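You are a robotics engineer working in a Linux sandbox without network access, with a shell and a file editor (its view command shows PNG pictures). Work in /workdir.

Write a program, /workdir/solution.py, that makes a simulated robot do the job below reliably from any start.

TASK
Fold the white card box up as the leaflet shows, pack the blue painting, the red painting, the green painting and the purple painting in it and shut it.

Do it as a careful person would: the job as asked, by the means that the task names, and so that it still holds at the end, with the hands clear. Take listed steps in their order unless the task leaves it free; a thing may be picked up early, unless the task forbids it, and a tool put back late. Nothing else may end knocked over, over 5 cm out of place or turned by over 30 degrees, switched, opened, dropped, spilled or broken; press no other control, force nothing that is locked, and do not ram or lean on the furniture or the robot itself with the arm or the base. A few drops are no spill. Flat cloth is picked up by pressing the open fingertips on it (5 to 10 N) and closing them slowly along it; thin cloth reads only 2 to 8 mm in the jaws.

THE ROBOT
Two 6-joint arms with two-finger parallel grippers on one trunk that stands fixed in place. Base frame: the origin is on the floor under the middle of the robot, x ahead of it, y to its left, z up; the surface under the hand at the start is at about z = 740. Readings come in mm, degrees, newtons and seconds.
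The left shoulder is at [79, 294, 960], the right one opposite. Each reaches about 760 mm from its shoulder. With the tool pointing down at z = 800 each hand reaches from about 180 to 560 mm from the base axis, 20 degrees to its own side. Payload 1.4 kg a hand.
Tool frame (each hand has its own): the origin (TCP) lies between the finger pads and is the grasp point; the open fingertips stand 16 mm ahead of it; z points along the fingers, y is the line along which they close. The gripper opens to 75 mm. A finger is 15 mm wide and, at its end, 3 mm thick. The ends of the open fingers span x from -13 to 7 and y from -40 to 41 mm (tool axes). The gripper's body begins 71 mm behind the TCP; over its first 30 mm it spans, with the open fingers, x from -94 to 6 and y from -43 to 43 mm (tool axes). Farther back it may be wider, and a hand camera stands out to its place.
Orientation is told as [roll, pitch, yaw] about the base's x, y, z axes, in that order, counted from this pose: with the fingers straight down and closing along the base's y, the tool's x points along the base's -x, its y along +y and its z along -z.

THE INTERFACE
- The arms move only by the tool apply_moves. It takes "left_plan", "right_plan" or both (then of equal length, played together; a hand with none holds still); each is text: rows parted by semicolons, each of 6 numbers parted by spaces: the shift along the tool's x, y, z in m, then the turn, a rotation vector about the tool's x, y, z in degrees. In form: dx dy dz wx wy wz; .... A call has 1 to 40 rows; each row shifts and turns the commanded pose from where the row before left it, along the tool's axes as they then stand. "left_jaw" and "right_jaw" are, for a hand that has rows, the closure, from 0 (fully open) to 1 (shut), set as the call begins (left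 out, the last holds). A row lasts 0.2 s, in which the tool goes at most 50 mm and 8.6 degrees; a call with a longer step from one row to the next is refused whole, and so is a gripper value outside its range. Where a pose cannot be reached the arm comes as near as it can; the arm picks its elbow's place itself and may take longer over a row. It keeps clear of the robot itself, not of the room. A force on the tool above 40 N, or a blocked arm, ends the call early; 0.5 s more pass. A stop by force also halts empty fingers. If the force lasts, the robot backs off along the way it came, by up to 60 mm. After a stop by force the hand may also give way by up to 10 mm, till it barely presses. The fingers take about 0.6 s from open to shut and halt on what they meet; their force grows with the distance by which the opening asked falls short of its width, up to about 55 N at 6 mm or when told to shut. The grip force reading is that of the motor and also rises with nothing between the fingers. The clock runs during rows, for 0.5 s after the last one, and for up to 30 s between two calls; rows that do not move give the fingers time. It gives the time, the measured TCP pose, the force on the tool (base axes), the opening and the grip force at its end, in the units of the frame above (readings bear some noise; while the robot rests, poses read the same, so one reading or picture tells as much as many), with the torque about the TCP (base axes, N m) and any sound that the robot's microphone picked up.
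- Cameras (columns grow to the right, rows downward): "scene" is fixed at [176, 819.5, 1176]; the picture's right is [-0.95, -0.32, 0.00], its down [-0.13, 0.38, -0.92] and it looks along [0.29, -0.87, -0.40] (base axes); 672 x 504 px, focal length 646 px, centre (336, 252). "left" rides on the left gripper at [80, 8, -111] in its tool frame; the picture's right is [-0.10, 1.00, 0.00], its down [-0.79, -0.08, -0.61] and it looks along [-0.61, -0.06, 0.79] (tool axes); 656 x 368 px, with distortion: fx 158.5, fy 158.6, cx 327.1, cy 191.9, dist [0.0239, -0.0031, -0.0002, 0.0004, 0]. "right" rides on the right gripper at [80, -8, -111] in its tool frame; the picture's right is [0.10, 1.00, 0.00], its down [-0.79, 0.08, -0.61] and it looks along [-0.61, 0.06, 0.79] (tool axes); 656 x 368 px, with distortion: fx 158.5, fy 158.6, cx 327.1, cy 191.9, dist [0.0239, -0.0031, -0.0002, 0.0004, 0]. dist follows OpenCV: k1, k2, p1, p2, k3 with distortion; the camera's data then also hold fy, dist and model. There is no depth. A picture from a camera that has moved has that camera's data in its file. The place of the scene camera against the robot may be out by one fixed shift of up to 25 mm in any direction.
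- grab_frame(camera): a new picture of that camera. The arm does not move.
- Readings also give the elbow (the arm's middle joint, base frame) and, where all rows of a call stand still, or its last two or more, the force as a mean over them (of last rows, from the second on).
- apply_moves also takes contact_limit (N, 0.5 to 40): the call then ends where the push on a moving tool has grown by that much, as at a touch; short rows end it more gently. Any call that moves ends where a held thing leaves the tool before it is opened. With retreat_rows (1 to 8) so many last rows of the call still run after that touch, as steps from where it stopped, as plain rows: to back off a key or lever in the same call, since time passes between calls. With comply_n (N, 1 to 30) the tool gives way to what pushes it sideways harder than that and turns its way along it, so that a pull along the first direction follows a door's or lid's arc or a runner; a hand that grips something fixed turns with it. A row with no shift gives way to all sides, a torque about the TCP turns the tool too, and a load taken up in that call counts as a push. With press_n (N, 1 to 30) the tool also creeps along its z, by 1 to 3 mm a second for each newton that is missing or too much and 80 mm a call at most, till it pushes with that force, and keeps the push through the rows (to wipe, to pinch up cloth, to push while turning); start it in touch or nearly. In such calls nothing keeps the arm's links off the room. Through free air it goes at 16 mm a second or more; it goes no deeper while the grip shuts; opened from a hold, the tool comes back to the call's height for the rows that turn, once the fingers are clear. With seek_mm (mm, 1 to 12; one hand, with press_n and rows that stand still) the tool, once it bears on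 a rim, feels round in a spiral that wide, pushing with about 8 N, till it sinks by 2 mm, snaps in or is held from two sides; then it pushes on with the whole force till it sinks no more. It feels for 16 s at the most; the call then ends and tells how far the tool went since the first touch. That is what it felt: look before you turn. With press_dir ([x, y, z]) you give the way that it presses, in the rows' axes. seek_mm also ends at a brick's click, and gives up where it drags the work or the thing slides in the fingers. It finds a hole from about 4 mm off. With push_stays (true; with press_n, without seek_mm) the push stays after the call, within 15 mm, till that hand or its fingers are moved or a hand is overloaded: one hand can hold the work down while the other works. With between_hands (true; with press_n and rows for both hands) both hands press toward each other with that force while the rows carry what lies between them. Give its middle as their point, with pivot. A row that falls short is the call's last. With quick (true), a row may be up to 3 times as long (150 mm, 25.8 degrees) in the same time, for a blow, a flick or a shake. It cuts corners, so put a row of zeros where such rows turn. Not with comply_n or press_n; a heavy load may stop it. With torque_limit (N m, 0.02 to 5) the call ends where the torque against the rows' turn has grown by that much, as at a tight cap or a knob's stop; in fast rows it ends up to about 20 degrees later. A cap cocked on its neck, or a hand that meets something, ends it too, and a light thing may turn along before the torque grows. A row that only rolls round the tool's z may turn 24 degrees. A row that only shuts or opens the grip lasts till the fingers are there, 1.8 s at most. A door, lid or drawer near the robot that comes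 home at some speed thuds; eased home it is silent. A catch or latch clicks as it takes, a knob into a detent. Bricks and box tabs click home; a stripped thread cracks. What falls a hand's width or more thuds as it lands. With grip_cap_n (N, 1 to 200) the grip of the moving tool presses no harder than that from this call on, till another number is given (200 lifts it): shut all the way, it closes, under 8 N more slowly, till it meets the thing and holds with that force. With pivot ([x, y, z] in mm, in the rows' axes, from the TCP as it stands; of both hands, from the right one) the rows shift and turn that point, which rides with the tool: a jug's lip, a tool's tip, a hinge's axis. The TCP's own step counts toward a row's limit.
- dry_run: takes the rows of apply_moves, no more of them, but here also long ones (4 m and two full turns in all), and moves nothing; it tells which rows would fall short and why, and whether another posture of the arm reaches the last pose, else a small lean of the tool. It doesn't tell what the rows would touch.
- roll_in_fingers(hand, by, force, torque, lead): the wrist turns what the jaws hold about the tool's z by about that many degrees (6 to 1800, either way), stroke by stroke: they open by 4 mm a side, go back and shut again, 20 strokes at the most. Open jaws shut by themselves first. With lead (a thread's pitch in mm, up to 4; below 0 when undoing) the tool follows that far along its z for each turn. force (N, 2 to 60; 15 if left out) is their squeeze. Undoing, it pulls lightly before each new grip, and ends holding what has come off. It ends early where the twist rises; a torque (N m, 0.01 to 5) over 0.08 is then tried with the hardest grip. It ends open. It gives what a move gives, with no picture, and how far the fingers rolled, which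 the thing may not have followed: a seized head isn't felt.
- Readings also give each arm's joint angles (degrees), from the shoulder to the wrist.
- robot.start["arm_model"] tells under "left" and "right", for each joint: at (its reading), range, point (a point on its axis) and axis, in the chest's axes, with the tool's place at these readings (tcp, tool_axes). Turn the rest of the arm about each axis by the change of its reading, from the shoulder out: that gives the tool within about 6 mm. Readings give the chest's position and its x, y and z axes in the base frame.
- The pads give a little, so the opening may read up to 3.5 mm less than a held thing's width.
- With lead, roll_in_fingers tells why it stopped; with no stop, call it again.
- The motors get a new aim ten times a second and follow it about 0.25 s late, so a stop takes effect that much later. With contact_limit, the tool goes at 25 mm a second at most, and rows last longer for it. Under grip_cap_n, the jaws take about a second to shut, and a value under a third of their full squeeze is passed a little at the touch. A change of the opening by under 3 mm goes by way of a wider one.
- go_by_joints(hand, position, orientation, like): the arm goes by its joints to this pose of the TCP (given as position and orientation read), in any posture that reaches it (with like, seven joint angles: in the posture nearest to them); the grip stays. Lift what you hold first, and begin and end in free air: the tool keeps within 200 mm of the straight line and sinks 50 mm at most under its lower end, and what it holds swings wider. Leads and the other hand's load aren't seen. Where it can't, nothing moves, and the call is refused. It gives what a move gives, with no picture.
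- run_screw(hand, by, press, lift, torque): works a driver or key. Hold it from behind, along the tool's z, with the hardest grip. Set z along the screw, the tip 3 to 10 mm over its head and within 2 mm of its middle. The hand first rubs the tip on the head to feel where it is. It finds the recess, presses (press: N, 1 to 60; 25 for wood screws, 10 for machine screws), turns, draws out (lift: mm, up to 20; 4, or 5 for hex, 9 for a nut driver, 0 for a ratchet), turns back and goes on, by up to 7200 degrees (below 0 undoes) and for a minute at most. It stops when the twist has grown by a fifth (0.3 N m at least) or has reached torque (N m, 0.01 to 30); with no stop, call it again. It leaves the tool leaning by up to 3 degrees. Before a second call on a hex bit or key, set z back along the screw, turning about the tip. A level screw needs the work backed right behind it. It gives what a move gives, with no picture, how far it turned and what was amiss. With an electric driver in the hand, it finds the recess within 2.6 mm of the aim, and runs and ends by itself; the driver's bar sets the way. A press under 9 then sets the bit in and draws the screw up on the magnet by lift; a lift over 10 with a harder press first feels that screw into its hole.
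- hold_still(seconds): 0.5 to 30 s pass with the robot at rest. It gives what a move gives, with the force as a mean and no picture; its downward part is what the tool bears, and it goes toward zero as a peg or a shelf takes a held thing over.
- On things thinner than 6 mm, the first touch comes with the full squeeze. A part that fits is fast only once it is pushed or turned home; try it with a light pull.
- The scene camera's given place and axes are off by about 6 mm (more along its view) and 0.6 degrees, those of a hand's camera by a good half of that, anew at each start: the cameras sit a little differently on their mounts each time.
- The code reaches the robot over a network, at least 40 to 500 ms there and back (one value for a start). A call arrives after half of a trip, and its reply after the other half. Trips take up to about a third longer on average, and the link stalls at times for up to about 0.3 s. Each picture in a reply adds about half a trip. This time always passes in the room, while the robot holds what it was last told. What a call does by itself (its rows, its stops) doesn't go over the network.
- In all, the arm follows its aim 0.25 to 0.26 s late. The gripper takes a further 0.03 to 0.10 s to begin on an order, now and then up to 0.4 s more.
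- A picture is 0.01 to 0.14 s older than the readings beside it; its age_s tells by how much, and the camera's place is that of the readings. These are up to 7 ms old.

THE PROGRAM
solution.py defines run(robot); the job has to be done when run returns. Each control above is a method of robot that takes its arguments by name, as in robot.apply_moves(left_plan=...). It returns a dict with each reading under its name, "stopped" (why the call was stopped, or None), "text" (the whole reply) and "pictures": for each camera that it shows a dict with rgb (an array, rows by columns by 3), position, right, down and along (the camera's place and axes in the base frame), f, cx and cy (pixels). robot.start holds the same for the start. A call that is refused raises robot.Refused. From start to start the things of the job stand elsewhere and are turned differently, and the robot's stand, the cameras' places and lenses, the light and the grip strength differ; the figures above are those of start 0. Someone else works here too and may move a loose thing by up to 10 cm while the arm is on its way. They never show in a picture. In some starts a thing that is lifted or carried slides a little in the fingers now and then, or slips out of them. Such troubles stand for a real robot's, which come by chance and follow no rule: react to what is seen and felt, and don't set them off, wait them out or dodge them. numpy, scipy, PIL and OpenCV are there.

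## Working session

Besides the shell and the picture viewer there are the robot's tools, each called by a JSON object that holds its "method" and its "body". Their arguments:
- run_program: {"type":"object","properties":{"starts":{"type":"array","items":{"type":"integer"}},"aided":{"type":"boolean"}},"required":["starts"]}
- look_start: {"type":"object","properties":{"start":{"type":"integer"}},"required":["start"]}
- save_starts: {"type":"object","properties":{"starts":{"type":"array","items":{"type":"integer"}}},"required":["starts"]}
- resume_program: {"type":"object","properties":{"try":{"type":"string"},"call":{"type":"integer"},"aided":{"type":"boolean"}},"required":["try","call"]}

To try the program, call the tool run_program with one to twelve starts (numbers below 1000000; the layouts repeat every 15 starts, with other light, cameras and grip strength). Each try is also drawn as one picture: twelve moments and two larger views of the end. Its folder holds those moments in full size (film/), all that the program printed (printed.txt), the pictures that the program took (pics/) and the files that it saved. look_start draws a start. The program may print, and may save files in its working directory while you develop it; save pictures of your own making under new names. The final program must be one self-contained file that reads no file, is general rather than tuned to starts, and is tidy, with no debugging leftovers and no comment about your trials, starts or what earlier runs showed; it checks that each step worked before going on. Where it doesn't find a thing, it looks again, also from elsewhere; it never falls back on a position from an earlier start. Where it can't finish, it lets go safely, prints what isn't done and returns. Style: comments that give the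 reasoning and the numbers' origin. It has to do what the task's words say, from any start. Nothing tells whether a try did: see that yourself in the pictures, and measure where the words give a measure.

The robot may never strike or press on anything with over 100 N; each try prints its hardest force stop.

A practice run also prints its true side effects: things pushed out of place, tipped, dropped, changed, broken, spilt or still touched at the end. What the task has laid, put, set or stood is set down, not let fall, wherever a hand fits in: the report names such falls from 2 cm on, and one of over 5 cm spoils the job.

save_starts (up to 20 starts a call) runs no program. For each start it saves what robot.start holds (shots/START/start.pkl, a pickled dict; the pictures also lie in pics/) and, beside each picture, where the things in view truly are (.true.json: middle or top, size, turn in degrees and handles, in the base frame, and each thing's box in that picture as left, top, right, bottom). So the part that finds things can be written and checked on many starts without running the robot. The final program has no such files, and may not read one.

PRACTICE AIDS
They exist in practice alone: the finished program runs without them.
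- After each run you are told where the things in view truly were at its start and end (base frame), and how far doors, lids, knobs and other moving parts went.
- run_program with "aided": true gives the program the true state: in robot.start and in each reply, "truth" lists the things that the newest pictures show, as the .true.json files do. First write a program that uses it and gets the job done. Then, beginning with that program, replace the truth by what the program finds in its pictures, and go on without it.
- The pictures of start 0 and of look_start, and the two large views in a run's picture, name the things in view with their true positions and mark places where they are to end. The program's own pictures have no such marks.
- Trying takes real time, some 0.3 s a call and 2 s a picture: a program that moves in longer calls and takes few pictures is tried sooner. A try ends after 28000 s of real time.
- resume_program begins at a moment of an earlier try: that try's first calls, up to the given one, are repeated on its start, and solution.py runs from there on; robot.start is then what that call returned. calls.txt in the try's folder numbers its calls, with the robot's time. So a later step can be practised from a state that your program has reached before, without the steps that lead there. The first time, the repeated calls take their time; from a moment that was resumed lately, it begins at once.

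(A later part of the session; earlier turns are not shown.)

```bash
cd /workdir/dev; cat p_fold.py p_lid.py
```

```text
# ---------------------------------------------------------------- folding

def unit(deg):
    return np.array([np.cos(np.radians(deg)), 0.0, np.sin(np.radians(deg))])


def on_lid(wall, lid, r):
    """A point on the outside of the lid, r beyond its crease (r < 0: on the back wall), in the frame of the back wall's crease."""
    slope = wall + lid * (r > 0)
    return CARD / 2 * (Z + unit(slope - 90)) + 43.3 * unit(wall) + r * unit(slope)


def behind(wall):
    """Where shut fingertips touch the back wall's outside, just under its top."""
    return CARD / 2 * Z + 39 * unit(wall) + np.interp(wall, [40, 80], [6, 4]) * unit(wall - 90)


def other(hand):
    return HANDS[1 - HANDS.index(hand)]


class Station:
    """A hand at work across a crease. Its frame has x outward over the flat panel, y along the crease and z up."""

    def __init__(self, arm, frame, gap, flip, pitch=0.0):
        self.arm, self.frame, self.gap, self.flip, self.pitch = arm, frame, gap, flip, pitch

    def pose(self, p, lean=0.0, finger=1.0):
        """The outer (1) or inner (-1) fingertip at p, the fingers pointing inward by `lean` degrees."""
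        R = rot(Y, lean) @ rot(Z, 90 + 180 * self.flip) @ rot(Y, -self.pitch) @ DOWN
        corner = 6.0 * np.clip(self.pitch / 5, -1, 1)
        return self.frame @ tf(R, p - R @ [corner, (1 if self.flip else -1) * finger * self.gap / 2, 0])

    def tip(self, finger=1.0):
        corner = 6.0 * np.clip(self.pitch / 5, -1, 1)
        return ap(inv(self.frame) @ self.arm.pose, [corner, (1 if self.flip else -1) * finger * self.gap / 2, 0])

    def at(self, p, lean=0.0, push=(0, 0, 0), finger=1.0):
        T = self.pose(np.asarray(p, float), lean, finger)
        force = self.frame[:3, :3] @ push
        return T, np.r_[force, np.cross(ap(self.frame, p) - T[:3, 3], force)]


def station(arm, frame, gap, places, pitch=0.0):
    """The way round, and the least change of pitch, at which the arm reaches all these (place, lean)."""
    def merit(s):
        room = min(arm.room(s.pose(np.array(p, float), lean)) for p, lean in places)
        return min(room, 10) - 0.1 * abs(s.pitch - pitch) + 0.01 * min(room, 40)
    return max((Station(arm, frame, gap, flip, p) for flip in (False, True) for p in range(-10, 36, 5)), key=merit)


def hand_points(gap):
    """Points on the outline of the fingers, the gripper's body and its camera."""
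    fingers = [(x, side * (gap / 2 + 3 + 0.3 * d), -d) for d in (0, 8, 16, 24, 32, 40, 45, 50, 55, 70) for x in np.linspace(max(-95, -6 - d - 2.3 * max(0, d - 40)), 6, 2 + d // 7) for side in (-1, 1)]
    body = [(x, y, z) for x in range(-94, 7, 20) for y in (-43, 0, 43) for z in (-87, -117, -150)]
    camera = [(x, y, z) for x in (70, 105) for y in (-20, 20) for z in (-100, -135)]
    return np.array(fingers + body + camera, float)


class Job:
    def __init__(self, rig, B):
        self.rig, self.B, self.angles = rig, B, {}
        self.held = None

    def crease(self, name, along=0.0):
        parent, point, axis = PANELS[name][:3]
        flat = tf(np.array([np.cross(Z, axis), -axis, Z]).T, np.array([*point, 0]) + np.abs(axis) * along)
        return self.B @ frames(self.angles)[parent] @ flat

    def spots(self, frame, across, along):
        """A grid of places in a crease's frame, in the floor's coordinates."""
        return [ap(inv(self.B) @ frame, [u, v, 0])[:2] for u in across for v in along]

    def nearer(self, frame):
        """The hand on whose side the frame's x points."""
        return 'left' if frame[1, 0] > 0 else 'right'

    def hand_room(self, T, gap=0.0, coming={}):
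        """How far the hand at T stays from the panels that stand up, now and at the `coming` angles."""
        P, least = ap(inv(self.B) @ T, hand_points(gap)), 50.0
        for name, F in list(frames(self.angles).items()) + list(frames({**self.angles, **coming}).items()) * bool(coming):
            outline = np.array(PANELS[name][3])
            if ap(F, np.c_[outline, 0 * outline[:, 0]])[:, 2].max() > 15:
                Q = ap(inv(F), P) - CARD / 2 * Z
                beyond = np.maximum(0, np.maximum(outline.min(0) - Q[:, :2], Q[:, :2] - outline.max(0)))
                least = min(least, np.linalg.norm(np.c_[beyond, Q[:, 2]], axis=1).min())
        return least

    def stance(self, hand, poses, busy, force, coming):
        """Of these poses for a pressing hand, the one with most room to the other arm on its way, the joints' ends and the walls."""
        arm, push = self.rig[hand], -force * np.r_[Z, 0, 0, 0]
        busy = np.array([balls(other(hand), self.rig[other(hand)].joints(T)[0]) for T in busy])

        def merit(T):
            q, room = arm.joints(T)
            if room < 3:
                return room - 100
            told = q + arm.effort(q, push) / STIFFNESS
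            gaps = [(cdist(balls(hand, j), busy.reshape(-1, 3)) - BALLS[:, 4:] - np.tile(BALLS[:, 4], len(busy))).min() for j in (q, told)]
            room = min(room, inverse(hand, forward(hand, told)[0])[1], arm.room(shifted(T, 70 * Z)))
            least = min(*gaps, 3 * room, trunk_room(hand, told), 45, 25 + 100 * (arm.hardest(T) / force - 1))
            return min(least, 3 * self.hand_room(T, 0, coming) - 6) + 10 * -T[2, 2]
        T = max(poses, key=merit)
        say('hold', ap(inv(self.B), T[:3, 3]), merit(T))
        return shifted(T, Z * (6 * abs(T[2, 0]) + 3 * abs(T[2, 1])))

    def bear_down(self, hand, T, force):
        force = min(force, self.rig[hand].hardest(T))
        say('force', force)
        push = -force * np.r_[Z, 0, 0, 0]
        self.rig.move({hand: [shifted(T, 20 * Z), shifted(T, 3 * Z)]}, mm=9)
        self.rig.move({hand: [(T, push * 2 / force), (T, push)]}, mm=3)
        self.held = (hand, T, push)

    def begin(self, hand, gap, path, spots, force=20.0, coming={}):
        """Brings a hand to the start of its path, and presses the other one's shut fingers on one of the spots."""
        holder = other(hand)
        tilts = [np.eye(3)] + [rot(rot(Z, a + yaw_of(self.B)) @ X, lean) for a in range(0, 360, 45) for lean in (15, 28)]
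        heading = np.degrees(np.arctan2(*(self.B[:3, 3] - arm_base(holder))[1::-1]))
        T = self.stance(holder, (tf(tilt @ rot(Z, heading + turn) @ DOWN, ap(self.B, [*spot, CARD])) for spot in spots for turn in range(-90, 91, 30) for tilt in tilts), path, force, coming)
        self.rig.travel({hand: path[0], holder: shifted(T, 60 * Z)}, {hand: gap, holder: 0})
        self.bear_down(holder, T, force)
        look(self)

    def work(self, hand, path, jaws=None, **options):
        """Moves one hand while the other leans against half of its sideways push."""
        path = path if isinstance(path, list) else [path]
        holder, T, push = self.held
        return self.rig.move({hand: path, holder: [(T, push - np.r_[0.5 * w[1][:2], 0, 0, 0, 0]) for w in path]}, None if jaws is None else {hand: jaws}, **options)

    def let_go(self):
        holder, T, push = self.held
        self.rig.move({holder: [(T, 0.1 * push), shifted(T, 8 * Z), shifted(T, 20 * Z)]}, mm=5)
        self.rig.move({holder: shifted(T, 70 * Z)}, mm=15)
        self.held = None

    def follow(self, s, steps, force, most, slack=4.0, finger=1.0):
        """Takes the fingertip through (place, lean, direction of the push), pushing as hard as it takes."""
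        for p, lean, way in steps:
            for _ in range(5):
                self.work(s.arm.hand, s.at(p, lean, force * way, finger), mm=4, deg=4, rest=1)
                lag = (p - s.tip(finger)) @ way
                force = np.clip(force + 0.2 * lag, 0, most)
                if lag < slack or force == most:
                    break
        return force

    def crack(self, name, opposite, edge, width, along=0.0, top=33.0, squeeze=8.0):
        """Holds one panel flat and lifts the edge of the opposite one, so that the card between turns up."""
        frame, reach, lean = self.crease(opposite, along), edge + width, 8
        hand = self.nearer(frame)

        def arc(a, squeeze, out=0.0):
            return s.at((reach + out) * unit(a) - width * X, lean, min(a / 15, 1) * 250 / reach * unit(a + 90) - squeeze * unit(a))
        s = station(self.rig[hand], frame, 45, [((edge + 10, 0, 0), lean), (reach * unit(top) - width * X, lean)])
        self.begin(hand, s.gap, [s.pose([edge + 9, 0, 50], lean), arc(0, 0)[0], arc(top, 0)[0]], self.spots(frame, [-width - 0.7 * edge], [0]))
        self.rig.move({hand: [s.at([edge + 9, 0, 20], lean), s.at([edge + 9, 0, 5], lean)]}, mm=9)
        self.rig.move({hand: s.at([edge + 9, 0, 0], lean, -2.5 * Z)}, mm=3)
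        self.work(hand, s.at([edge, 0, 0], lean, -4 * Z - 4 * X), mm=3, rest=1)
        self.work(hand, s.at([edge, 0, 0], lean, -4 * Z - squeeze * X), mm=3)
        reached = 0.0
        for a, pace in ((0.06, 3), (0.3, 7), (0.52, 8), (0.75, 8), (1, 8)):
            self.work(hand, arc(a * top, squeeze), mm=pace)
            x, _, z = s.tip() + width * X
            if np.hypot(x, z) < reach - 18:
                self.work(hand, s.at((x - width, 0, z + 15), lean), mm=10)
                break
            reached = np.degrees(np.arctan2(z, x))
        else:
            self.work(hand, [arc(0.7 * top, squeeze), arc(0.4 * top, squeeze), arc(0.35 * top, 0, 3), arc(0.35 * top, 0, 16)], mm=10)
        self.let_go()
        say('crack', name, reached)
        return reached

    def fold(self, name, edge, strength, end, spots, along=0.0, lean=8.0):
        """Scoops up a cracked panel and presses it over to `end` degrees."""
        frame = self.crease(name, along)
        hand, r = self.nearer(frame), edge - 10
        s = station(self.rig[hand], frame, 30, [((edge + 9, 0, 0), 20), (r * unit(end), lean)])
        self.begin(hand, s.gap, [s.pose([edge + 9, 0, 50], 20), s.pose(26 * Z, lean), s.pose(r * unit(end), lean)], spots)
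        self.rig.move({hand: [s.at([edge + 9, 0, 20], 20), s.at([edge + 9, 0, 5], 20)]}, mm=9)
        self.rig.move({hand: s.at([edge + 9, 0, 1], 20, -1.5 * Z)}, mm=3)
        rise = [(0.9, 0.05, -0.7, 0), (0.84, 0.16, -1.3, 0.6), (0.72, 0.33, -1.3, 0.6), (0.53, 0.48, -1.0, 0.3), (0.3, 0.6, -0.8, 0.1), (0.05, 0.66, -0.7, 0)]
        rise = [s.at([x * edge, 0, z * edge], np.interp(x, [0.3, 0.72], [lean, 20]), strength * np.array([fx, 0, fz])) for x, z, fx, fz in rise]
        self.work(hand, rise[0], mm=3.5, rest=1)
        if DEV.get('slow'):
            for p in rise[1:]: self.work(hand, p, mm=3.5, rest=1)
        else:
            self.work(hand, rise[1:], mm=3.5, rest=1)
        steps = [(r * unit(a) + 1.5 * Z - 1.5 * unit(a + 90), lean, unit(a + 90)) for a in np.linspace(end, 100, 1 + int(end - 90) // 20)[::-1]]
        force = self.follow(s, steps, strength, 2.2 * strength, 3 if end > 120 else 5)
        if end > 165:
            self.work(hand, s.at(steps[-1][0], lean, 2.5 * strength * steps[-1][2]), rest=1)
        back = steps[-2::-1] + [(r * unit(0.45 * end), lean, -X)]
        self.work(hand, [s.at(p, lean, way * 0.5 * force * max(0, 1 - k / 3)) for k, (p, lean, way) in enumerate(back)] + [s.at(back[-1][0] + 40 * Z + 10 * X, lean)], mm=6)

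    def tuck(self, name, end=164.0):
        """Grips an ear and turns it about its crease until it nearly meets its side wall."""
        side, (_, y), axis = PANELS[name][:3]
        frame = self.crease(side)
        hand, r = self.nearer(frame), 44 if name.startswith("ear") else 41
        way = np.sign(y * frame[:3, 1] @ self.B[:3, 1])
        s = Station(self.rig[hand], frame, 0, way < 0, 15)
        flat, wall = s.pose(np.array([2.0, way * (abs(y) + r), 23]), 4), self.B @ frames({side: 86})[side]

        def turned(e):
            return wall @ about(axis, e, [0, y, CARD / 2]) @ inv(wall) @ flat
        first = self.angles.get(name, 0.0)
        spots = self.spots(frame, [-125, -150], -way * np.array([0, 35, 105, 140])) + self.spots(frame, [-170], -way * np.array([105, 140]))
        self.begin(hand, 30, [shifted(turned(first), 45 * Z)] + [turned(e) for e in np.linspace(first, end, 9)], spots, 18)
        self.rig.move({hand: turned(first)}, mm=9)
        self.rig.move({hand: turned(first)}, {hand: 0}, rest=3, grip_cap_n=25)
        self.rig.move({hand: [turned(e) for e in np.linspace(first, end, 12)[1:]]}, mm=8, deg=7.5, rest=2)
        self.rig.move({hand: [turned(e) for e in np.linspace(end, 92, 6)[1:]]}, mm=8, deg=7.5)
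        self.drop_wall(hand, turned(92))
        self.let_go()

    def take_wall(self, s, moves=(), spots=None):
        """Grips the wall at a station, with the other hand holding one of the spots if any are given; returns the hand's pose."""
        hand, G = s.arm.hand, s.pose(np.array([2 + s.gap / 2, 0, 18]), 4)
        if spots:
            self.begin(hand, s.gap, [shifted(G, 50 * Z)] + [M @ G for M in moves], spots)
        else:
            self.rig.travel({hand: shifted(G, 50 * Z), other(hand): PARK[other(hand)]}, {hand: s.gap})
        self.rig.move({hand: G}, mm=8)
        self.rig.move({hand: G}, {hand: 0}, rest=4, grip_cap_n=20)
        return G

    def handle(self, moves, hands=HANDS, sides=('sideR', 'sideL'), along=0.0):
        """The station at a side wall from which an arm best follows these moves of the box, and its joints' room."""
        def room(s):
            G = s.pose(np.array([2 + s.gap / 2, 0, 18]), 4)
            return min(s.arm.room(T) for T in [shifted(G, 50 * Z)] + [M @ G for M in moves] + [shifted(moves[-1] @ G, 50 * Z)])
        options = [Station(self.rig[hand], self.crease(side, along), 36, flip, pitch) for hand in hands for side in sides for flip in (False, True) for pitch in (0, 12, 24)]
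        s = max(options, key=lambda s: min(room(s), 25) - 0.4 * s.pitch)
        return s, room(s)

    def drop_wall(self, hand, G):
        self.rig.move({hand: G}, {hand: 30}, rest=1, grip_cap_n=200)
        self.rig.move({hand: G @ tf(None, -50 * Z)}, mm=12)

    def carry(self, target):
        """Slides the box to the target by a side wall, in two stages if no arm reaches all the way."""
        moves = [blend(self.B, target, t) @ inv(self.B) for t in np.linspace(0, 1, 7)]
        s, room = self.handle(moves)
        if room < 5 and abs(wrap(yaw_of(target) - yaw_of(self.B))) > 30:
            self.carry(blend(self.B, target, 0.5))
            return self.carry(target)
        G, hand = self.take_wall(s), s.arm.hand
        self.rig.move({hand: [M @ G for M in moves[1:]]}, mm=10, deg=3.5)
        self.drop_wall(hand, moves[-1] @ G)
        self.B = target

    def heave(self, name, spots, hand, side, along, top=34.0):
        """Holds a panel flat at one of the spots and turns the tray up about that panel's crease, by a side wall."""
        frame = self.crease(name)
        moves = [frame @ about(Y, a, CARD / 2 * Z) @ inv(frame) for a in (0, top / 2, top)]
        G = self.take_wall(self.handle(moves, [hand], [side], along)[0], moves, spots)
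        lever = np.linalg.norm(ap(inv(frame), G[:3, 3])[[0, 2]])

        def turned(a):
            M = frame @ about(Y, a, CARD / 2 * Z) @ inv(frame)
            return M @ G, M[:3, 2] * min(a / 15, 1) * (260 / lever + 0.4)
        self.work(hand, [turned(a * top) for a in (0.33, 0.67, 1)], mm=8, deg=3, rest=1)
        self.work(hand, [turned(a * top) for a in (0.67, 0.4)] + [(turned(0.3 * top)[0], np.zeros(3))], mm=8, deg=3)
        self.let_go()
        self.rig.move({hand: G}, mm=6, deg=3)
        self.drop_wall(hand, G)

    def front_station(self):
        frame = self.crease('front')
        hand = self.nearer(frame)
        s = station(self.rig[hand], frame, 30, [((100, 0, 0), 15), ((0, 0, 80), 5), ((45, 0, 15), -15)])
        s.frame = shifted(frame, 8 * s.pose(np.zeros(3))[:3, 0] * [1, 1, 0])
        return s, hand

    def hold_for_front(self, s, path):
        self.begin(s.arm.hand, s.gap, path, [(x, y) for x in (-40, 0, 40) for y in (35, 50)])

    def crease_roll(self):
        """Lifts the front upright, grips its end and swings it back down, so that the wall's top creases bend; then presses them flat."""
        (s, hand), edge = self.front_station(), 91.3
        self.hold_for_front(s, [s.pose([edge + 10, 0, 50], 15), s.pose([0, 0, 80], 8), s.pose([15, 0, 58], 0), s.pose([34, 0, 3], -25, -1), s.pose([-20, 0, 50], 20, -1), s.pose([0, 0, 5], 0)])
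        self.rig.move({hand: [s.at([edge + 10, 0, 20], 15), s.at([edge + 10, 0, 2], 15)]}, mm=8)
        for part in ((6,), (18, 30), (42, 54), (66, 78)):
            self.work(hand, [s.at(edge * unit(a) - [2.5, 0, min(10, 4 + a / 2)], np.interp(a, [50, 90], [15, 8]), min(a / 18, 1) * 2.6 * unit(a + 90) - np.interp(a, [30, 70], [3.5, 0]) * unit(a)) for a in part], mm=6, rest=1)
        s.gap = 16

        def bent(front, lean, force):
            return s.at(1.5 * Z + 34 * unit(front) + 1.5 * unit(front + 90), lean, force * unit(0.7 * front - 90), -1)
        self.work(hand, s.at([-8, 0, 60], 4, -3 * X, -1), s.gap, mm=6)
        self.work(hand, s.at([-6, 0, 35], 0, -2 * X, -1), mm=6)
        s.gap = 20
        self.work(hand, [bent(*p) for p in ((72, -6, 1.5), (60, -12, 4), (45, -16, 8), (30, -20, 11), (15, -24, 13), (0, -25, 15))], s.gap, mm=4, rest=1)
        s.gap = 40
        self.work(hand, [bent(10, -5, 5), bent(25, 5, 0), s.at([25, 0, 50], 15, finger=-1), s.at([35, 0, 85], 20, finger=-1)], s.gap, mm=7)

    def roll_front(self):
        """Sweeps the inner wall over with the inner fingertip, the outer finger following to back the front wall, and pinches the two."""
        s, hand = self.front_station()
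        s.gap = 40

        def touch(front, bend, r=29.0):
            return 1.5 * Z + 43.2 * unit(front) + 6.5 * unit(front + min(bend - 8, 90)) + r * unit(front + bend) + np.interp(bend, [60, 120], [4.5, 1.5]) * unit(front + bend - 90)
        first = touch(self.angles['front'], self.angles['inner'] + self.angles['top']) + 18 * X
        path = [s.pose(first + 45 * Z, 20, -1), s.pose(first, 20, -1), s.pose(touch(70, 70), 20, -1), s.pose(touch(90, 170), 0, -1)]
        if self.held:
            self.rig.move({hand: path[0]}, {hand: s.gap})
        else:
            self.hold_for_front(s, path)
        self.rig.move({hand: path[1]}, mm=9)
        for front, bend, lean, force, way in ((45, 56, 20, 1.5, 180), (65, 68, 20, 3, 205), (78, 80, 20, 4.5, 232), (86, 92, 18, 6, 255), (89, 104, 14, 7.5, 268)):
            self.work(hand, s.at(touch(front, bend), lean, force * unit(way), -1), mm=4, rest=1)
        self.pinch_front(s, hand)

    def pinch_front(self, s, hand):
        s.gap = 32
        self.work(hand, [s.at([1.5, 0, z], lean, -8 * Z - X) for z, lean in ((31, 6), (25, 0))], s.gap, mm=4, rest=1)
        s.gap = 15
        self.work(hand, s.at([1.5, 0, 22], 0, -8 * Z - X), 0, mm=4, rest=3)
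        s.gap = 29
        self.work(hand, [s.at([1.5, 0, z], 0, -press * Z - X) for z, press in ((20, 7), (5, 5))], s.gap, mm=4, rest=1)
        s.gap = 9.5
        self.work(hand, s.at([1.5, 0, 6], 0, -X), 0, mm=4, rest=3)
        self.seat_front(s, hand)

    def seat_front(self, s, hand):
        """Slides the lightly shut fingers down the wall until its tabs click, and presses them home."""
        self.rig.heard = ''
        for _ in range(3):
            self.work(hand, s.at([1.5, 0, 14], 0, 4 * Z), 0, mm=3, rest=2, grip_cap_n=9)
            self.work(hand, s.at([1.5, 0, 3], 0, -18 * Z), 0, mm=3, rest=2, grip_cap_n=18)
            if 'click' in self.rig.heard:
                break
        wall, s.gap = s.tip(0)[0], 22
        self.work(hand, [s.at([wall, 0, z], 0, finger=0) for z in (6, 60)], s.gap, mm=9, grip_cap_n=200)
        s.gap = 4
        self.work(hand, [s.at([wall - 2, 0, z], 0, -press * Z, 0) for z, press in ((56, 0), (48, 1), (46, 26))], s.gap, mm=3, rest=1)
        self.work(hand, [s.at([wall - 2, 0, z], 0, finger=0) for z in (46, 75)], mm=8)
        self.let_go()

    def grasp(self, hand, P, target):
        """The hand's poses for taking a painting from P and leaving it at the target, leaning no more than the reach asks."""
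        def best_way_round(T, pitch, roll):
            ways = [T @ tool([0, 0, 3 + 6 * unit(abs(pitch))[2] + 25 * unit(abs(roll))[2]], flip, pitch, roll) for flip in (0, 180)]
            return max(((min(self.rig[hand].room(shifted(G, h * Z)) for h in (0, 50)), G) for G in ways), key=lambda way: way[0])

        def option(pitch, roll):
            (a, G), (b, end) = best_way_round(P, pitch, roll), best_way_round(target, pitch, roll)
            return min(a, b, 6) - 0.08 * abs(pitch) - 0.5 * abs(roll), G, end
        return max((option(p, r) for p in range(-30, 41, 10) for r in range(-12, 13, 4)), key=lambda o: o[0])[1:]

    def shift_painting(self, hand, P, target, height):
        G, end = self.grasp(hand, P, target)
        self.rig.travel({hand: shifted(G, 50 * Z), other(hand): PARK[other(hand)]}, {hand: 72})
        self.rig.move({hand: shifted(G, 20 * Z)}, mm=10)
        self.rig.settle(hand, within=1.5)
        self.rig.move({hand: G}, mm=6)
        self.rig.move({hand: G}, {hand: 0}, rest=4, grip_cap_n=25)
        say('grip', self.rig[hand].width)
        lift = [shifted(T, Z * (height + TABLE - Q[2, 3])) for T, Q in ((G, P), (end, target))]
        self.rig.move({hand: lift[0]}, mm=10)
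        self.rig.fly({hand: lift[1]})
        self.rig.move({hand: [shifted(end, 4 * Z), (end, -2 * Z)]}, mm=6)
        self.rig.move({hand: end}, {hand: 60}, rest=1, grip_cap_n=200)
        self.rig.move({hand: shifted(end, 55 * Z)}, mm=12)

    def raise_back(self, end=80.0):
        """Lifts the lid, drives the shut fingers along the bench under the back wall's top and pushes it up."""
        frame = self.crease('back')
        hand = self.nearer(frame)
        s = station(self.rig[hand], frame, 0, [((215, 0, 6), 52), (on_lid(10, 40, 100), 52), ((40, 0, 3), 50), (behind(end), 40)])
        self.begin(hand, 0, [s.pose([215, 0, 56], 52), s.pose(on_lid(10, 40, 100), 52), s.pose(behind(end), 40)], [(0, 0), (0, 10)], coming={'back': end, 'lid': 35})
        self.rig.move({hand: s.pose([215, 0, 8], 52)}, mm=8)
        self.work(hand, s.at([180, 0, 7], 52, -1.5 * X), mm=5)
        self.work(hand, [s.at(on_lid(wall, lid, r), 52, force * unit(wall + lid + 90)) for wall, lid, r, force in ((2, 12, 128, 1), (6, 30, 118, 1.2), (9, 50, 100, 1.4), (10, 62, 80, 1.8), (10, 63, 45, 2.5), (10, 60, 25, 2.5))], mm=7)
        self.work(hand, [s.at([58, 0, 12], 50, -X), s.at([56, 0, 2], 50, -X - Z)], mm=6, rest=1)
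        self.work(hand, s.at([44, 0, 2], 50, -4 * X - 2 * Z), mm=3, rest=1)
        self.work(hand, s.at([39, 0, 2], 50, -7 * X), mm=3, rest=1)
        steps = [(behind(a), np.interp(a, [35, 80], [50, 40]), unit(max(140, a + 90))) for a in (18, 28, 40, 54, 68, end)]
        force = self.follow(s, steps, 7.5, 15)
        self.work(hand, [s.at(behind(60), 45, 0.4 * force * unit(150)), s.at(behind(40), 50), s.at([90, 0, 20], 52), s.at([170, 0, 45], 52), s.at([200, 0, 90], 45)], mm=7)
        self.let_go()
```

```bash
cd /workdir/dev; cat p_see.py p_cal.py
```

```text
# ---------------------------------------------------------------- the box

CARD = 3.0


def _panels():
    """name: (parent, point on the crease, axis that folds it up, outline, which outline edges are cut)."""
    def both(half, cuts):
        return half + [(-x, y) for x, y in half[::-1]], cuts
    table = {
        'floor': (None, None, None, *both([(91.5, -69), (91.5, 69)], '0000')),
        'front': ('floor', (0, -69), -X, *both([(93.2, -112.2), (93.2, -75), (91.5, -69)], '100010')),
        'top': ('front', (0, -112.2), -X, *both([(89, -118.7), (89, -112.2)], '0000')),
        'inner': ('top', (0, -118.7), -X, *both([(32, -160.3), (35, -163.2), (66.5, -163.2), (69, -160.3), (86, -160.3), (89, -118.7)], '010110110101')),
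        'back': ('floor', (0, 69), X, *both([(91.5, 69), (91.5, 112.3)], '1010')),
        'lid': ('back', (0, 112.3), X, *both([(87, 112.3), (87, 240)], '0000')),
        'flap': ('lid', (0, 240), X, *both([(82.5, 240), (70.6, 275.7)], '1110')),
    }
    right = {
        'side': ('floor', (91.5, 0), -Y, [(91.5, -65.7), (134.6, -65.7), (134.6, 65.7), (91.5, 65.7)], '0100'),
        'ear': ('side', (0, -65.7), -X, [(94.8, -122), (122.7, -122), (132.7, -101.7), (132.7, -65.7), (94.8, -65.7)], '11101'),
        'heel': ('side', (0, 65.7), X, [(94.8, 65.7), (132.7, 65.7), (132.7, 96.4), (122.7, 116.6), (94.8, 116.6)], '01111'),
        'wing': ('lid', (87, 0), -Y, [(87, 118.5), (94, 119.5), (98.5, 122.2), (110.4, 135.2), (122.2, 157), (122.2, 220.6), (87, 234.4)], '0011110'),
    }
    for name, (parent, point, axis, outline, cuts) in right.items():
        table[name + 'R'] = (parent + 'R' * (parent == 'side'), point, axis, outline, cuts)
        table[name + 'L'] = (parent + 'L' * (parent == 'side'), (-point[0], point[1]), axis * [1, -1, 1],
                             [(-x, y) for x, y in outline[::-1]], cuts[-2::-1] + cuts[-1])
    return table


PANELS = _panels()
NAMES = list(PANELS)
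CREASES = NAMES[1:]
SLOTS = [[(s * 50.3 - 18.3, -64.9), (s * 50.3 - 18.3, -60.3), (s * 50.3 + 18.3, -60.3), (s * 50.3 + 18.3, -64.9)] for s in (1, -1)]


def _edge_samples(step=5.0):
    rows = []
    loops = [(k, PANELS[n][3], PANELS[n][4]) for k, n in enumerate(NAMES)] + [(0, slot, '1111') for slot in SLOTS]
    for k, outline, cuts in loops:
        for a, b, cut in zip(np.array(outline, float), np.roll(outline, -1, 0), cuts):
            length = np.linalg.norm(b - a)
            if cut == '1':
                n = max(1, int((length - 4) / step))
                d = (b - a) / length
                rows += [(k, *(a + b) / 2 + d * step * (i - (n - 1) / 2), *d) for i in range(n)]
    rows = np.array(rows)
    return rows[:, 0].astype(int), rows[:, 1:3], rows[:, 3:5]


EDGE_PANEL, EDGE_POINT, EDGE_ALONG = _edge_samples()


def frames(angles):
    """For each panel the move that takes its flat coordinates to its folded place in the floor's frame."""
    out = {'floor': np.eye(4)}
    for name in CREASES:
        parent, point, axis = PANELS[name][:3]
        out[name] = out[parent] @ about(axis, angles.get(name, 0.0), [*point, CARD / 2])
    return out


def inside(outline, P):
    """Which of the points P (n x 2) lie in the polygon."""
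    a = np.array(outline, float)[:, None]
    b = np.roll(a, -1, 0)
    crosses = (a[..., 1] > P[:, 1]) != (b[..., 1] > P[:, 1])
    x = a[..., 0] + (P[:, 1] - a[..., 1]) * (b[..., 0] - a[..., 0]) / (b[..., 1] - a[..., 1] + 1e-9)
    return (crosses & (P[:, 0] < x)).sum(0) % 2 == 1


# ---------------------------------------------------------------- pictures

class View:
    """One picture with its lens and the best known pose of its camera."""

    def __init__(self, picture):
        self.rgb = np.asarray(picture['rgb'])
        axes = np.array([picture['right'], picture['down'], picture['along']], float).T
        self.given = tf(Ro.from_matrix(axes).as_matrix(), picture['position'])
        self.pose = self.given
        self.f = np.array([picture['f'], picture.get('fy', picture['f'])], float)
        self.centre = np.array([picture['cx'], picture['cy']], float)
        self.dist = np.array(picture.get('dist', np.zeros(5)), float)
        self.blue = cv2.GaussianBlur(self.rgb[..., 2].astype(np.float32), (0, 0), 0.6)
        self.level = float(np.percentile(self.blue, 97))
        black = (self.rgb.max(2) < max(45, 0.3 * self.level)).astype(np.uint8)
        self.black = cv2.dilate(cv2.morphologyEx(black, cv2.MORPH_OPEN, np.ones((9, 9), np.uint8)), np.ones((5, 5), np.uint8))

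    def pixels(self, Pc):
        z = np.maximum(Pc[..., 2], 1e-3)
        x, y = np.clip(Pc[..., 0] / z, -4, 4), np.clip(Pc[..., 1] / z, -4, 4)
        k1, k2, p1, p2, k3 = self.dist
        r = np.minimum(x * x + y * y, 7.0)
        g = 1 + r * (k1 + r * (k2 + r * k3))
        return np.stack([x * g + 2 * p1 * x * y + p2 * (r + 2 * x * x), y * g + p1 * (r + 2 * y * y) + 2 * p2 * x * y], -1) * self.f + self.centre

    def project(self, P):
        return self.pixels(ap(inv(self.pose), P))

    def rays(self, uv):
        K = np.array([[self.f[0], 0, self.centre[0]], [0, self.f[1], self.centre[1]], [0, 0, 1]])
        xy = cv2.undistortPoints(np.asarray(uv, float).reshape(-1, 1, 2), K, self.dist).reshape(-1, 2)
        return np.c_[xy, np.ones(len(xy))]

    def sample(self, image, uv, outside=np.nan):
        uv = uv.astype(np.float32)
        return cv2.remap(image, uv[..., 0], uv[..., 1], cv2.INTER_LINEAR, borderMode=cv2.BORDER_CONSTANT, borderValue=(outside,) * 3)


def edge_points(C, angles, which=None):
    """Samples on the cut edges, each on the face that looks at the camera C (in the floor's frame)."""
    F = np.array(list(frames(angles).values()))
    if which is None:
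        eye = np.einsum('kji,kj->ki', F[:, :3, :3], C[:3, 3] - F[:, :3, 3])
        which = (np.arange(len(EDGE_PANEL)), np.where(eye[EDGE_PANEL, 2] > CARD / 2, CARD, 0.0))
    index, face = which
    G = F[EDGE_PANEL[index]]
    return np.einsum('kij,kj->ki', G[:, :3, :3], np.c_[EDGE_POINT[index], face]) + G[:, :3, 3], G, which


def visible_edges(view, C, angles, only=None):
    """Pixel, outward normal in the picture and identity of every edge sample that no other panel hides."""
    P, G, (index, face) = edge_points(C, angles)
    eye, to_camera = C[:3, 3], inv(C)
    Pc = ap(to_camera, P)
    sight = (eye - P) / np.linalg.norm(eye - P, axis=1)[:, None]
    ok = (Pc[:, 2] > 20) & (np.hypot(Pc[:, 0], Pc[:, 1]) < 2.5 * Pc[:, 2]) & (np.abs((sight * G[:, :3, 2]).sum(1)) > 0.1)
    if only is not None:
        ok &= np.isin(EDGE_PANEL, [NAMES.index(n) for n in only])
    for k, (name, F) in enumerate(frames(angles).items()):
        e, Q = ap(inv(F), eye), ap(inv(F), P)
        for level in (0.0, CARD):
            t = (level - Q[:, 2]) / (e[2] - Q[:, 2] + 1e-9)
            test = np.flatnonzero(ok & (t > 1e-3) & (t < 1) & (EDGE_PANEL != k))
            if len(test):
                ok[test] &= ~inside(PANELS[name][3], (Q[test] + t[test, None] * (e - Q[test]))[:, :2])
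    P, G, index, face = P[ok], G[ok], index[ok], face[ok]
    along = np.einsum('kij,kj->ki', G[:, :3, :2], EDGE_ALONG[index])
    out = np.einsum('kij,kj->ki', G[:, :3, :2], EDGE_ALONG[index][:, ::-1] * [1, -1])
    uv = view.pixels(ap(to_camera, P))
    tangent = view.pixels(ap(to_camera, P + 0.1 * along)) - uv
    normal = tangent[:, ::-1] * [1, -1] / (np.linalg.norm(tangent, axis=1)[:, None] + 1e-12)
    normal *= np.sign(((view.pixels(ap(to_camera, P + 0.1 * out)) - uv) * normal).sum(1))[:, None]
    free = view.sample(view.black, uv[None], 1)[0] == 0 if len(uv) else np.zeros(0, bool)
    return uv[free], normal[free], (index[free], face[free])


def edge_steps(view, uv, normal, reach):
    """The fall in brightness across each sample, at half-pixel offsets out to `reach`."""
    s = np.arange(-reach - 1, reach + 1.01, 0.5)
    points = uv[:, None] + s[None, :, None] * normal[:, None]
    v = view.sample(view.blue, points)
    v[view.sample(view.black, points, 1) > 0] = np.nan
    return s[2:-2], np.nan_to_num((v[:, :-4] - v[:, 4:]) / (v[:, :-4] + 0.25 * view.level))


def nudge(C, x):
    """The pose turned about its own origin by x[:3] degrees and shifted by x[3:6] mm."""
    return tf(cv2.Rodrigues(np.radians(x[:3]))[0] @ C[:3, :3], C[:3, 3] + x[3:6])


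def fit_edges(view, C, angles, spread, loose=None, reaches=(8, 5, 3, 2, 2)):
    """Refines the camera's pose C in the floor's frame, and the creases named in `loose`.

    `spread` is the 6 x 6 covariance of C's error; `loose` gives each free crease's spread in degrees.
    Returns pose, angles, the share of samples that found their edge, and the covariance of all.
    """
    loose = loose or {}
    x = np.zeros(6 + len(loose))
    prior = np.diag(np.r_[np.zeros(6), [1 / s ** 2 for s in loose.values()]])
    prior[:6, :6] = np.linalg.inv(spread)

    def state(x):
        return nudge(C, x), {**angles, **{n: angles.get(n, 0.0) + d for n, d in zip(loose, x[6:])}}
    H, hits = prior, np.zeros(0, bool)
    index = np.zeros(0, int)
    for reach in reaches:
        uv, normal, (index, face) = visible_edges(view, *state(x))
        hits = np.zeros(len(index), bool)
        if len(uv) < 8:
            break
        s, step = edge_steps(view, uv, normal, reach)
        k = np.clip((np.minimum(step, 0.35) * (1 - 0.5 * (s / reach) ** 2) + 0.2 * step).argmax(1), 1, len(s) - 2)
        i = np.arange(len(k))
        k = np.clip(k + np.sign(step[i, k + 1] - step[i, k - 1]).astype(int) * (np.maximum(step[i, k + 1], step[i, k - 1]) > step[i, k]), 1, len(s) - 2)
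        a, b, c = step[i, k - 1], step[i, k], step[i, k + 1]
        found = uv + (s[k] + 0.25 * np.clip((a - c) / (a - 2 * b + c - 1e-9), -2, 2))[:, None] * normal
        ok = b > 0.08
        if ok.sum() < 8:
            break
        which = (index[ok], face[ok])

        def miss(x):
            pose, now = state(x)
            return ((view.pixels(ap(inv(pose), edge_points(pose, now, which)[0])) - found[ok]) * normal[ok]).sum(1)
        r = miss(x)
        J = np.array([(miss(x + 0.01 * e) - r) / 0.01 for e in np.eye(len(x))]).T
        dx = np.zeros(len(x))
        for _ in range(6):
            w = 1 / (1 + ((r + J @ dx) / (reach / 4)) ** 2) ** 2 / 0.6 ** 2
            H = J.T @ (J * w[:, None]) + prior
            dx = -np.linalg.solve(H, J.T @ (w * r) + prior @ x)
        x = x + dx
        hits[ok] = np.abs(r + J @ dx) < 1.0
    support = {n: (int(hits[EDGE_PANEL[index] == k].sum()), int((EDGE_PANEL[index] == k).sum())) for k, n in enumerate(NAMES)}
    return (*state(x), support, np.linalg.inv(H))


def fingertips(view, mount):
    """The pixel of each open finger's point, found as the apex of its dark outline against the card."""
    tips = []
    for guess in view.pixels(ap(inv(mount), TIP_MARKS)):
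        u, v = np.meshgrid(np.arange(-13, 13, 0.125), np.arange(-13, 16, 0.125))
        patch = view.sample(view.blue, np.stack([u, v], -1) + guess)
        dark, light = np.percentile(patch, [4, 70])
        if light - dark < 0.3 * view.level:
            return None
        count, labels, stats, _ = cv2.connectedComponentsWithStats((patch < dark + 0.45 * (light - dark)).astype(np.uint8))
        rows, cols = np.nonzero(labels == 1 + stats[1:, cv2.CC_STAT_AREA].argmax())
        top = rows < rows.min() + 12
        if rows.min() == 0 or np.ptp(cols[top]) > 48:
            return None
        tips.append(guess + [u[0, 0] + cols[top].mean() / 8, v[0, 0] + rows.min() / 8])
    return np.array(tips)


TIP_MARKS = np.array([[6.0, -39.2, -2.1], [6.0, 39.2, -2.1]])


def from_above(view, middle, half, scale, height):
    """The picture laid on a level plane: rows run along the base's x, columns along its y."""
    t = np.arange(-half, half + 1e-6, scale)
    P = np.stack(np.broadcast_arrays(middle[0] + t[:, None], middle[1] + t[None], height), -1)
    Pc = ap(inv(view.pose), P)
    uv = view.pixels(Pc)
    seen = (Pc[..., 2] > 0.37 * np.hypot(Pc[..., 0], Pc[..., 1])) & (view.sample(view.black, uv, 1) == 0)
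    return view.sample(view.rgb, uv, 0).astype(np.float32), seen, P


def match_blank(view, middle, span, yaws, scale=4.0):
    """The flat blank's best place near `middle`, by its white against the bench, and a score up to 1."""
    reach = 320
    rgb, seen, _ = from_above(view, middle, span + reach, scale, TABLE + CARD)
    white = np.clip((rgb[..., 2] / (rgb[..., 0] + 1) - 0.74) / 0.08, -1, 1)
    white[(rgb.min(2) < 0.7 * rgb.max(2)) | (rgb[..., 2] < 0.4 * view.level)] = -1
    white = (white * seen).astype(np.float32)
    best = (-1.0, None)
    for yaw in yaws:
        R = rot(Z, yaw)[:2, :2]
        shape = np.zeros((int(2 * reach / scale) + 1,) * 2, np.uint8)
        for panel in PANELS.values():
            cv2.fillPoly(shape, [np.round((np.array(panel[3]) @ R.T + reach)[:, ::-1] / scale * 16).astype(np.int32)], 1, shift=4)
        band = np.ones((int(48 / scale) + 1,) * 2, np.uint8)
        template = 2.0 * shape - cv2.dilate(shape, band) - 0.6 * cv2.erode(shape, band)
        scores = cv2.matchTemplate(white, template.astype(np.float32), cv2.TM_CCORR) / np.abs(template).sum()
        _, score, _, (col, row) = cv2.minMaxLoc(scores)
        if score > best[0]:
            best = (score, tf(rot(Z, yaw), [middle[0] - span + row * scale, middle[1] - span + col * scale, TABLE]))
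    return best


def share(support, names=None):
    hit, count = np.sum([support[n] for n in names or support], 0)
    return hit / (count + 1e-9), hit


def yaw_of(B):
    return np.degrees(np.arctan2(B[1, 0], B[0, 0]))


# ---------------------------------------------------------------- calibration

def find_blank(views):
    """The flat blank's rough place from whichever of these pictures shows it best."""
    best = (0.0, None)
    for view in views:
        score, B = match_blank(view, (450, 0), 260, np.arange(0, 360, 6), scale=8.0)
        score, B = match_blank(view, B[:2, 3], 16, yaw_of(B) + np.arange(-6, 6.1, 1.5))
        C, _, support, _ = fit_edges(view, inv(B) @ view.pose, {}, np.diag([2, 2, 2, 12, 12, 12.0]) ** 2, reaches=(10, 7, 4, 2))
        fraction, hits = share(support)
        if fraction > 0.6 and hits * fraction > best[0]:
            best = (hits * fraction, level_pose(view.pose, C))
    return best[1]


def level_pose(camera, C):
    """The pose on the bench of a frame in which the camera stands at C."""
    R = rot(Z, yaw_of(camera @ inv(C)))
    return tf(R, [*(camera[:3, 3] - R @ C[:3, 3])[:2], TABLE])


def solve_arms(rig, B, sightings):
    """Both arms' errors and the blank's place, from each hand's poses as seen against the blank."""
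    spread = np.tile([1.0, 1.0, 1.0, 3, 3, 3, 0.4, 0.4, 0.4, 8, 8, 4], 2)

    def place(x):
        return nudge(B, np.array([0, 0, x[24], x[25], x[26], 0]))

    def misses(x):
        out = [x[:24] / spread, x[24:] / 100]
        for hand, links, seen in sightings:
            k = 12 * HANDS.index(hand)
            T, S = rig[hand].model(links, x[k:k + 12]), place(x) @ seen
            out += [(T[:3, 3] - S[:3, 3]) / 0.6, rotvec(T[:3, :3] @ S[:3, :3].T) / 0.15]
        return np.concatenate(out)
    start = np.r_[rig['left'].errors, rig['right'].errors, 0, 0, 0]
    x = least_squares(misses, start, max_nfev=6).x
    fit = least_squares(misses, x, loss='soft_l1', f_scale=2.0, max_nfev=6)
    rig['left'].errors, rig['right'].errors = fit.x[:12], fit.x[12:24]
    return place(fit.x), np.abs(fit.fun[27:]).reshape(-1, 6).max(1)


def calibrate(rig, B):
    """Each hand looks at the flat blank from several postures; returns the blank's place."""
    sightings = []
    for hand in HANDS:
        arm, s = rig[hand], SIGN[hand]
        rig.fly({h: PARK[h] for h in HANDS if h != hand}, {h: 75 for h in HANDS})
        middle = ap(B, [0, 10, 0])
        heading = np.degrees(np.arctan2(*(middle - arm_base(hand))[1::-1]))
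        marks, seen = [], []
        for k, (ahead, aside, height, turn, pitch, roll) in enumerate(SURVEY):
            R = rot(Z, heading)
            G = nearest_reachable(arm, tf(R @ tool([0, 0, 0], s * turn, pitch, s * roll)[:3, :3], middle + R @ [ahead, s * aside, height]))
            rig.fly({hand: G})
            view = rig.look(hand)
            marks.append(fingertips(view, arm.mount))
            guess = B
            if k == 0:
                guess = match_blank(view, B[:2, 3], 60, yaw_of(B) + np.arange(-12, 12.1, 2))[1]
            C, _, support, _ = fit_edges(view, inv(guess) @ view.pose, {}, np.diag([3, 3, 3, 10, 10, 10.0]) ** 2, reaches=(16, 12, 8, 5, 3, 2, 2))
            say('survey', hand, k, share(support), marks[-1] is not None)
            if share(support)[0] > 0.7 and share(support)[1] > 50:
                seen.append((arm.links, C))
                B = solve_arms(rig, B, sightings + [(hand, links, C @ inv(arm.mount)) for links, C in seen])[0]
        marks = [m for m in marks if m is not None]
        if len(marks) < 2 or len(seen) < 4:
            raise Trouble('the blank was not seen well enough')
        rays = view.rays(np.median(marks, 0)) @ arm.mount[:3, :3].T
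        across = [np.eye(3) - np.outer(r, r) / (r @ r) for r in rays]
        arm.mount[:3, 3] = np.linalg.solve(sum(across), sum(A @ mark for A, mark in zip(across, TIP_MARKS)))
        sightings += [(hand, links, C @ inv(arm.mount)) for links, C in seen]
        B, misses = solve_arms(rig, B, sightings)
        say('cal', hand, arm.errors, arm.mount[:3, 3], misses, B[:3, 3], yaw_of(B), arm.band, arm.bias)
    return B


def nearest_reachable(arm, G, room=5.0):
    """G, drawn toward the arm and leant outward until the joints have room."""
    out = (G[:3, 3] - arm_base(arm.hand)) * [1, 1, 0]
    out /= np.linalg.norm(out)
    for k in range(25):
        T = shifted(about(np.cross(out, Z), 2.0 * k, G[:3, 3]) @ G, -2.0 * k * out)
        if arm.joints(T)[1] >= room:
            break
    return T


PARK = {hand: tool([300, -330 * SIGN[hand], 900], 20 * SIGN[hand]) for hand in HANDS}
SURVEY = [(-20, 0, 140, 0, 0, 0), (10, -70, 70, -70, 0, 0), (-40, -90, 60, -20, -5, 25), (-50, 0, 60, 0, -15, 0),
          (-10, 90, 60, 30, 0, -25), (10, 40, 70, 75, 5, 0), (50, 0, 80, 0, 22, 0)]
```

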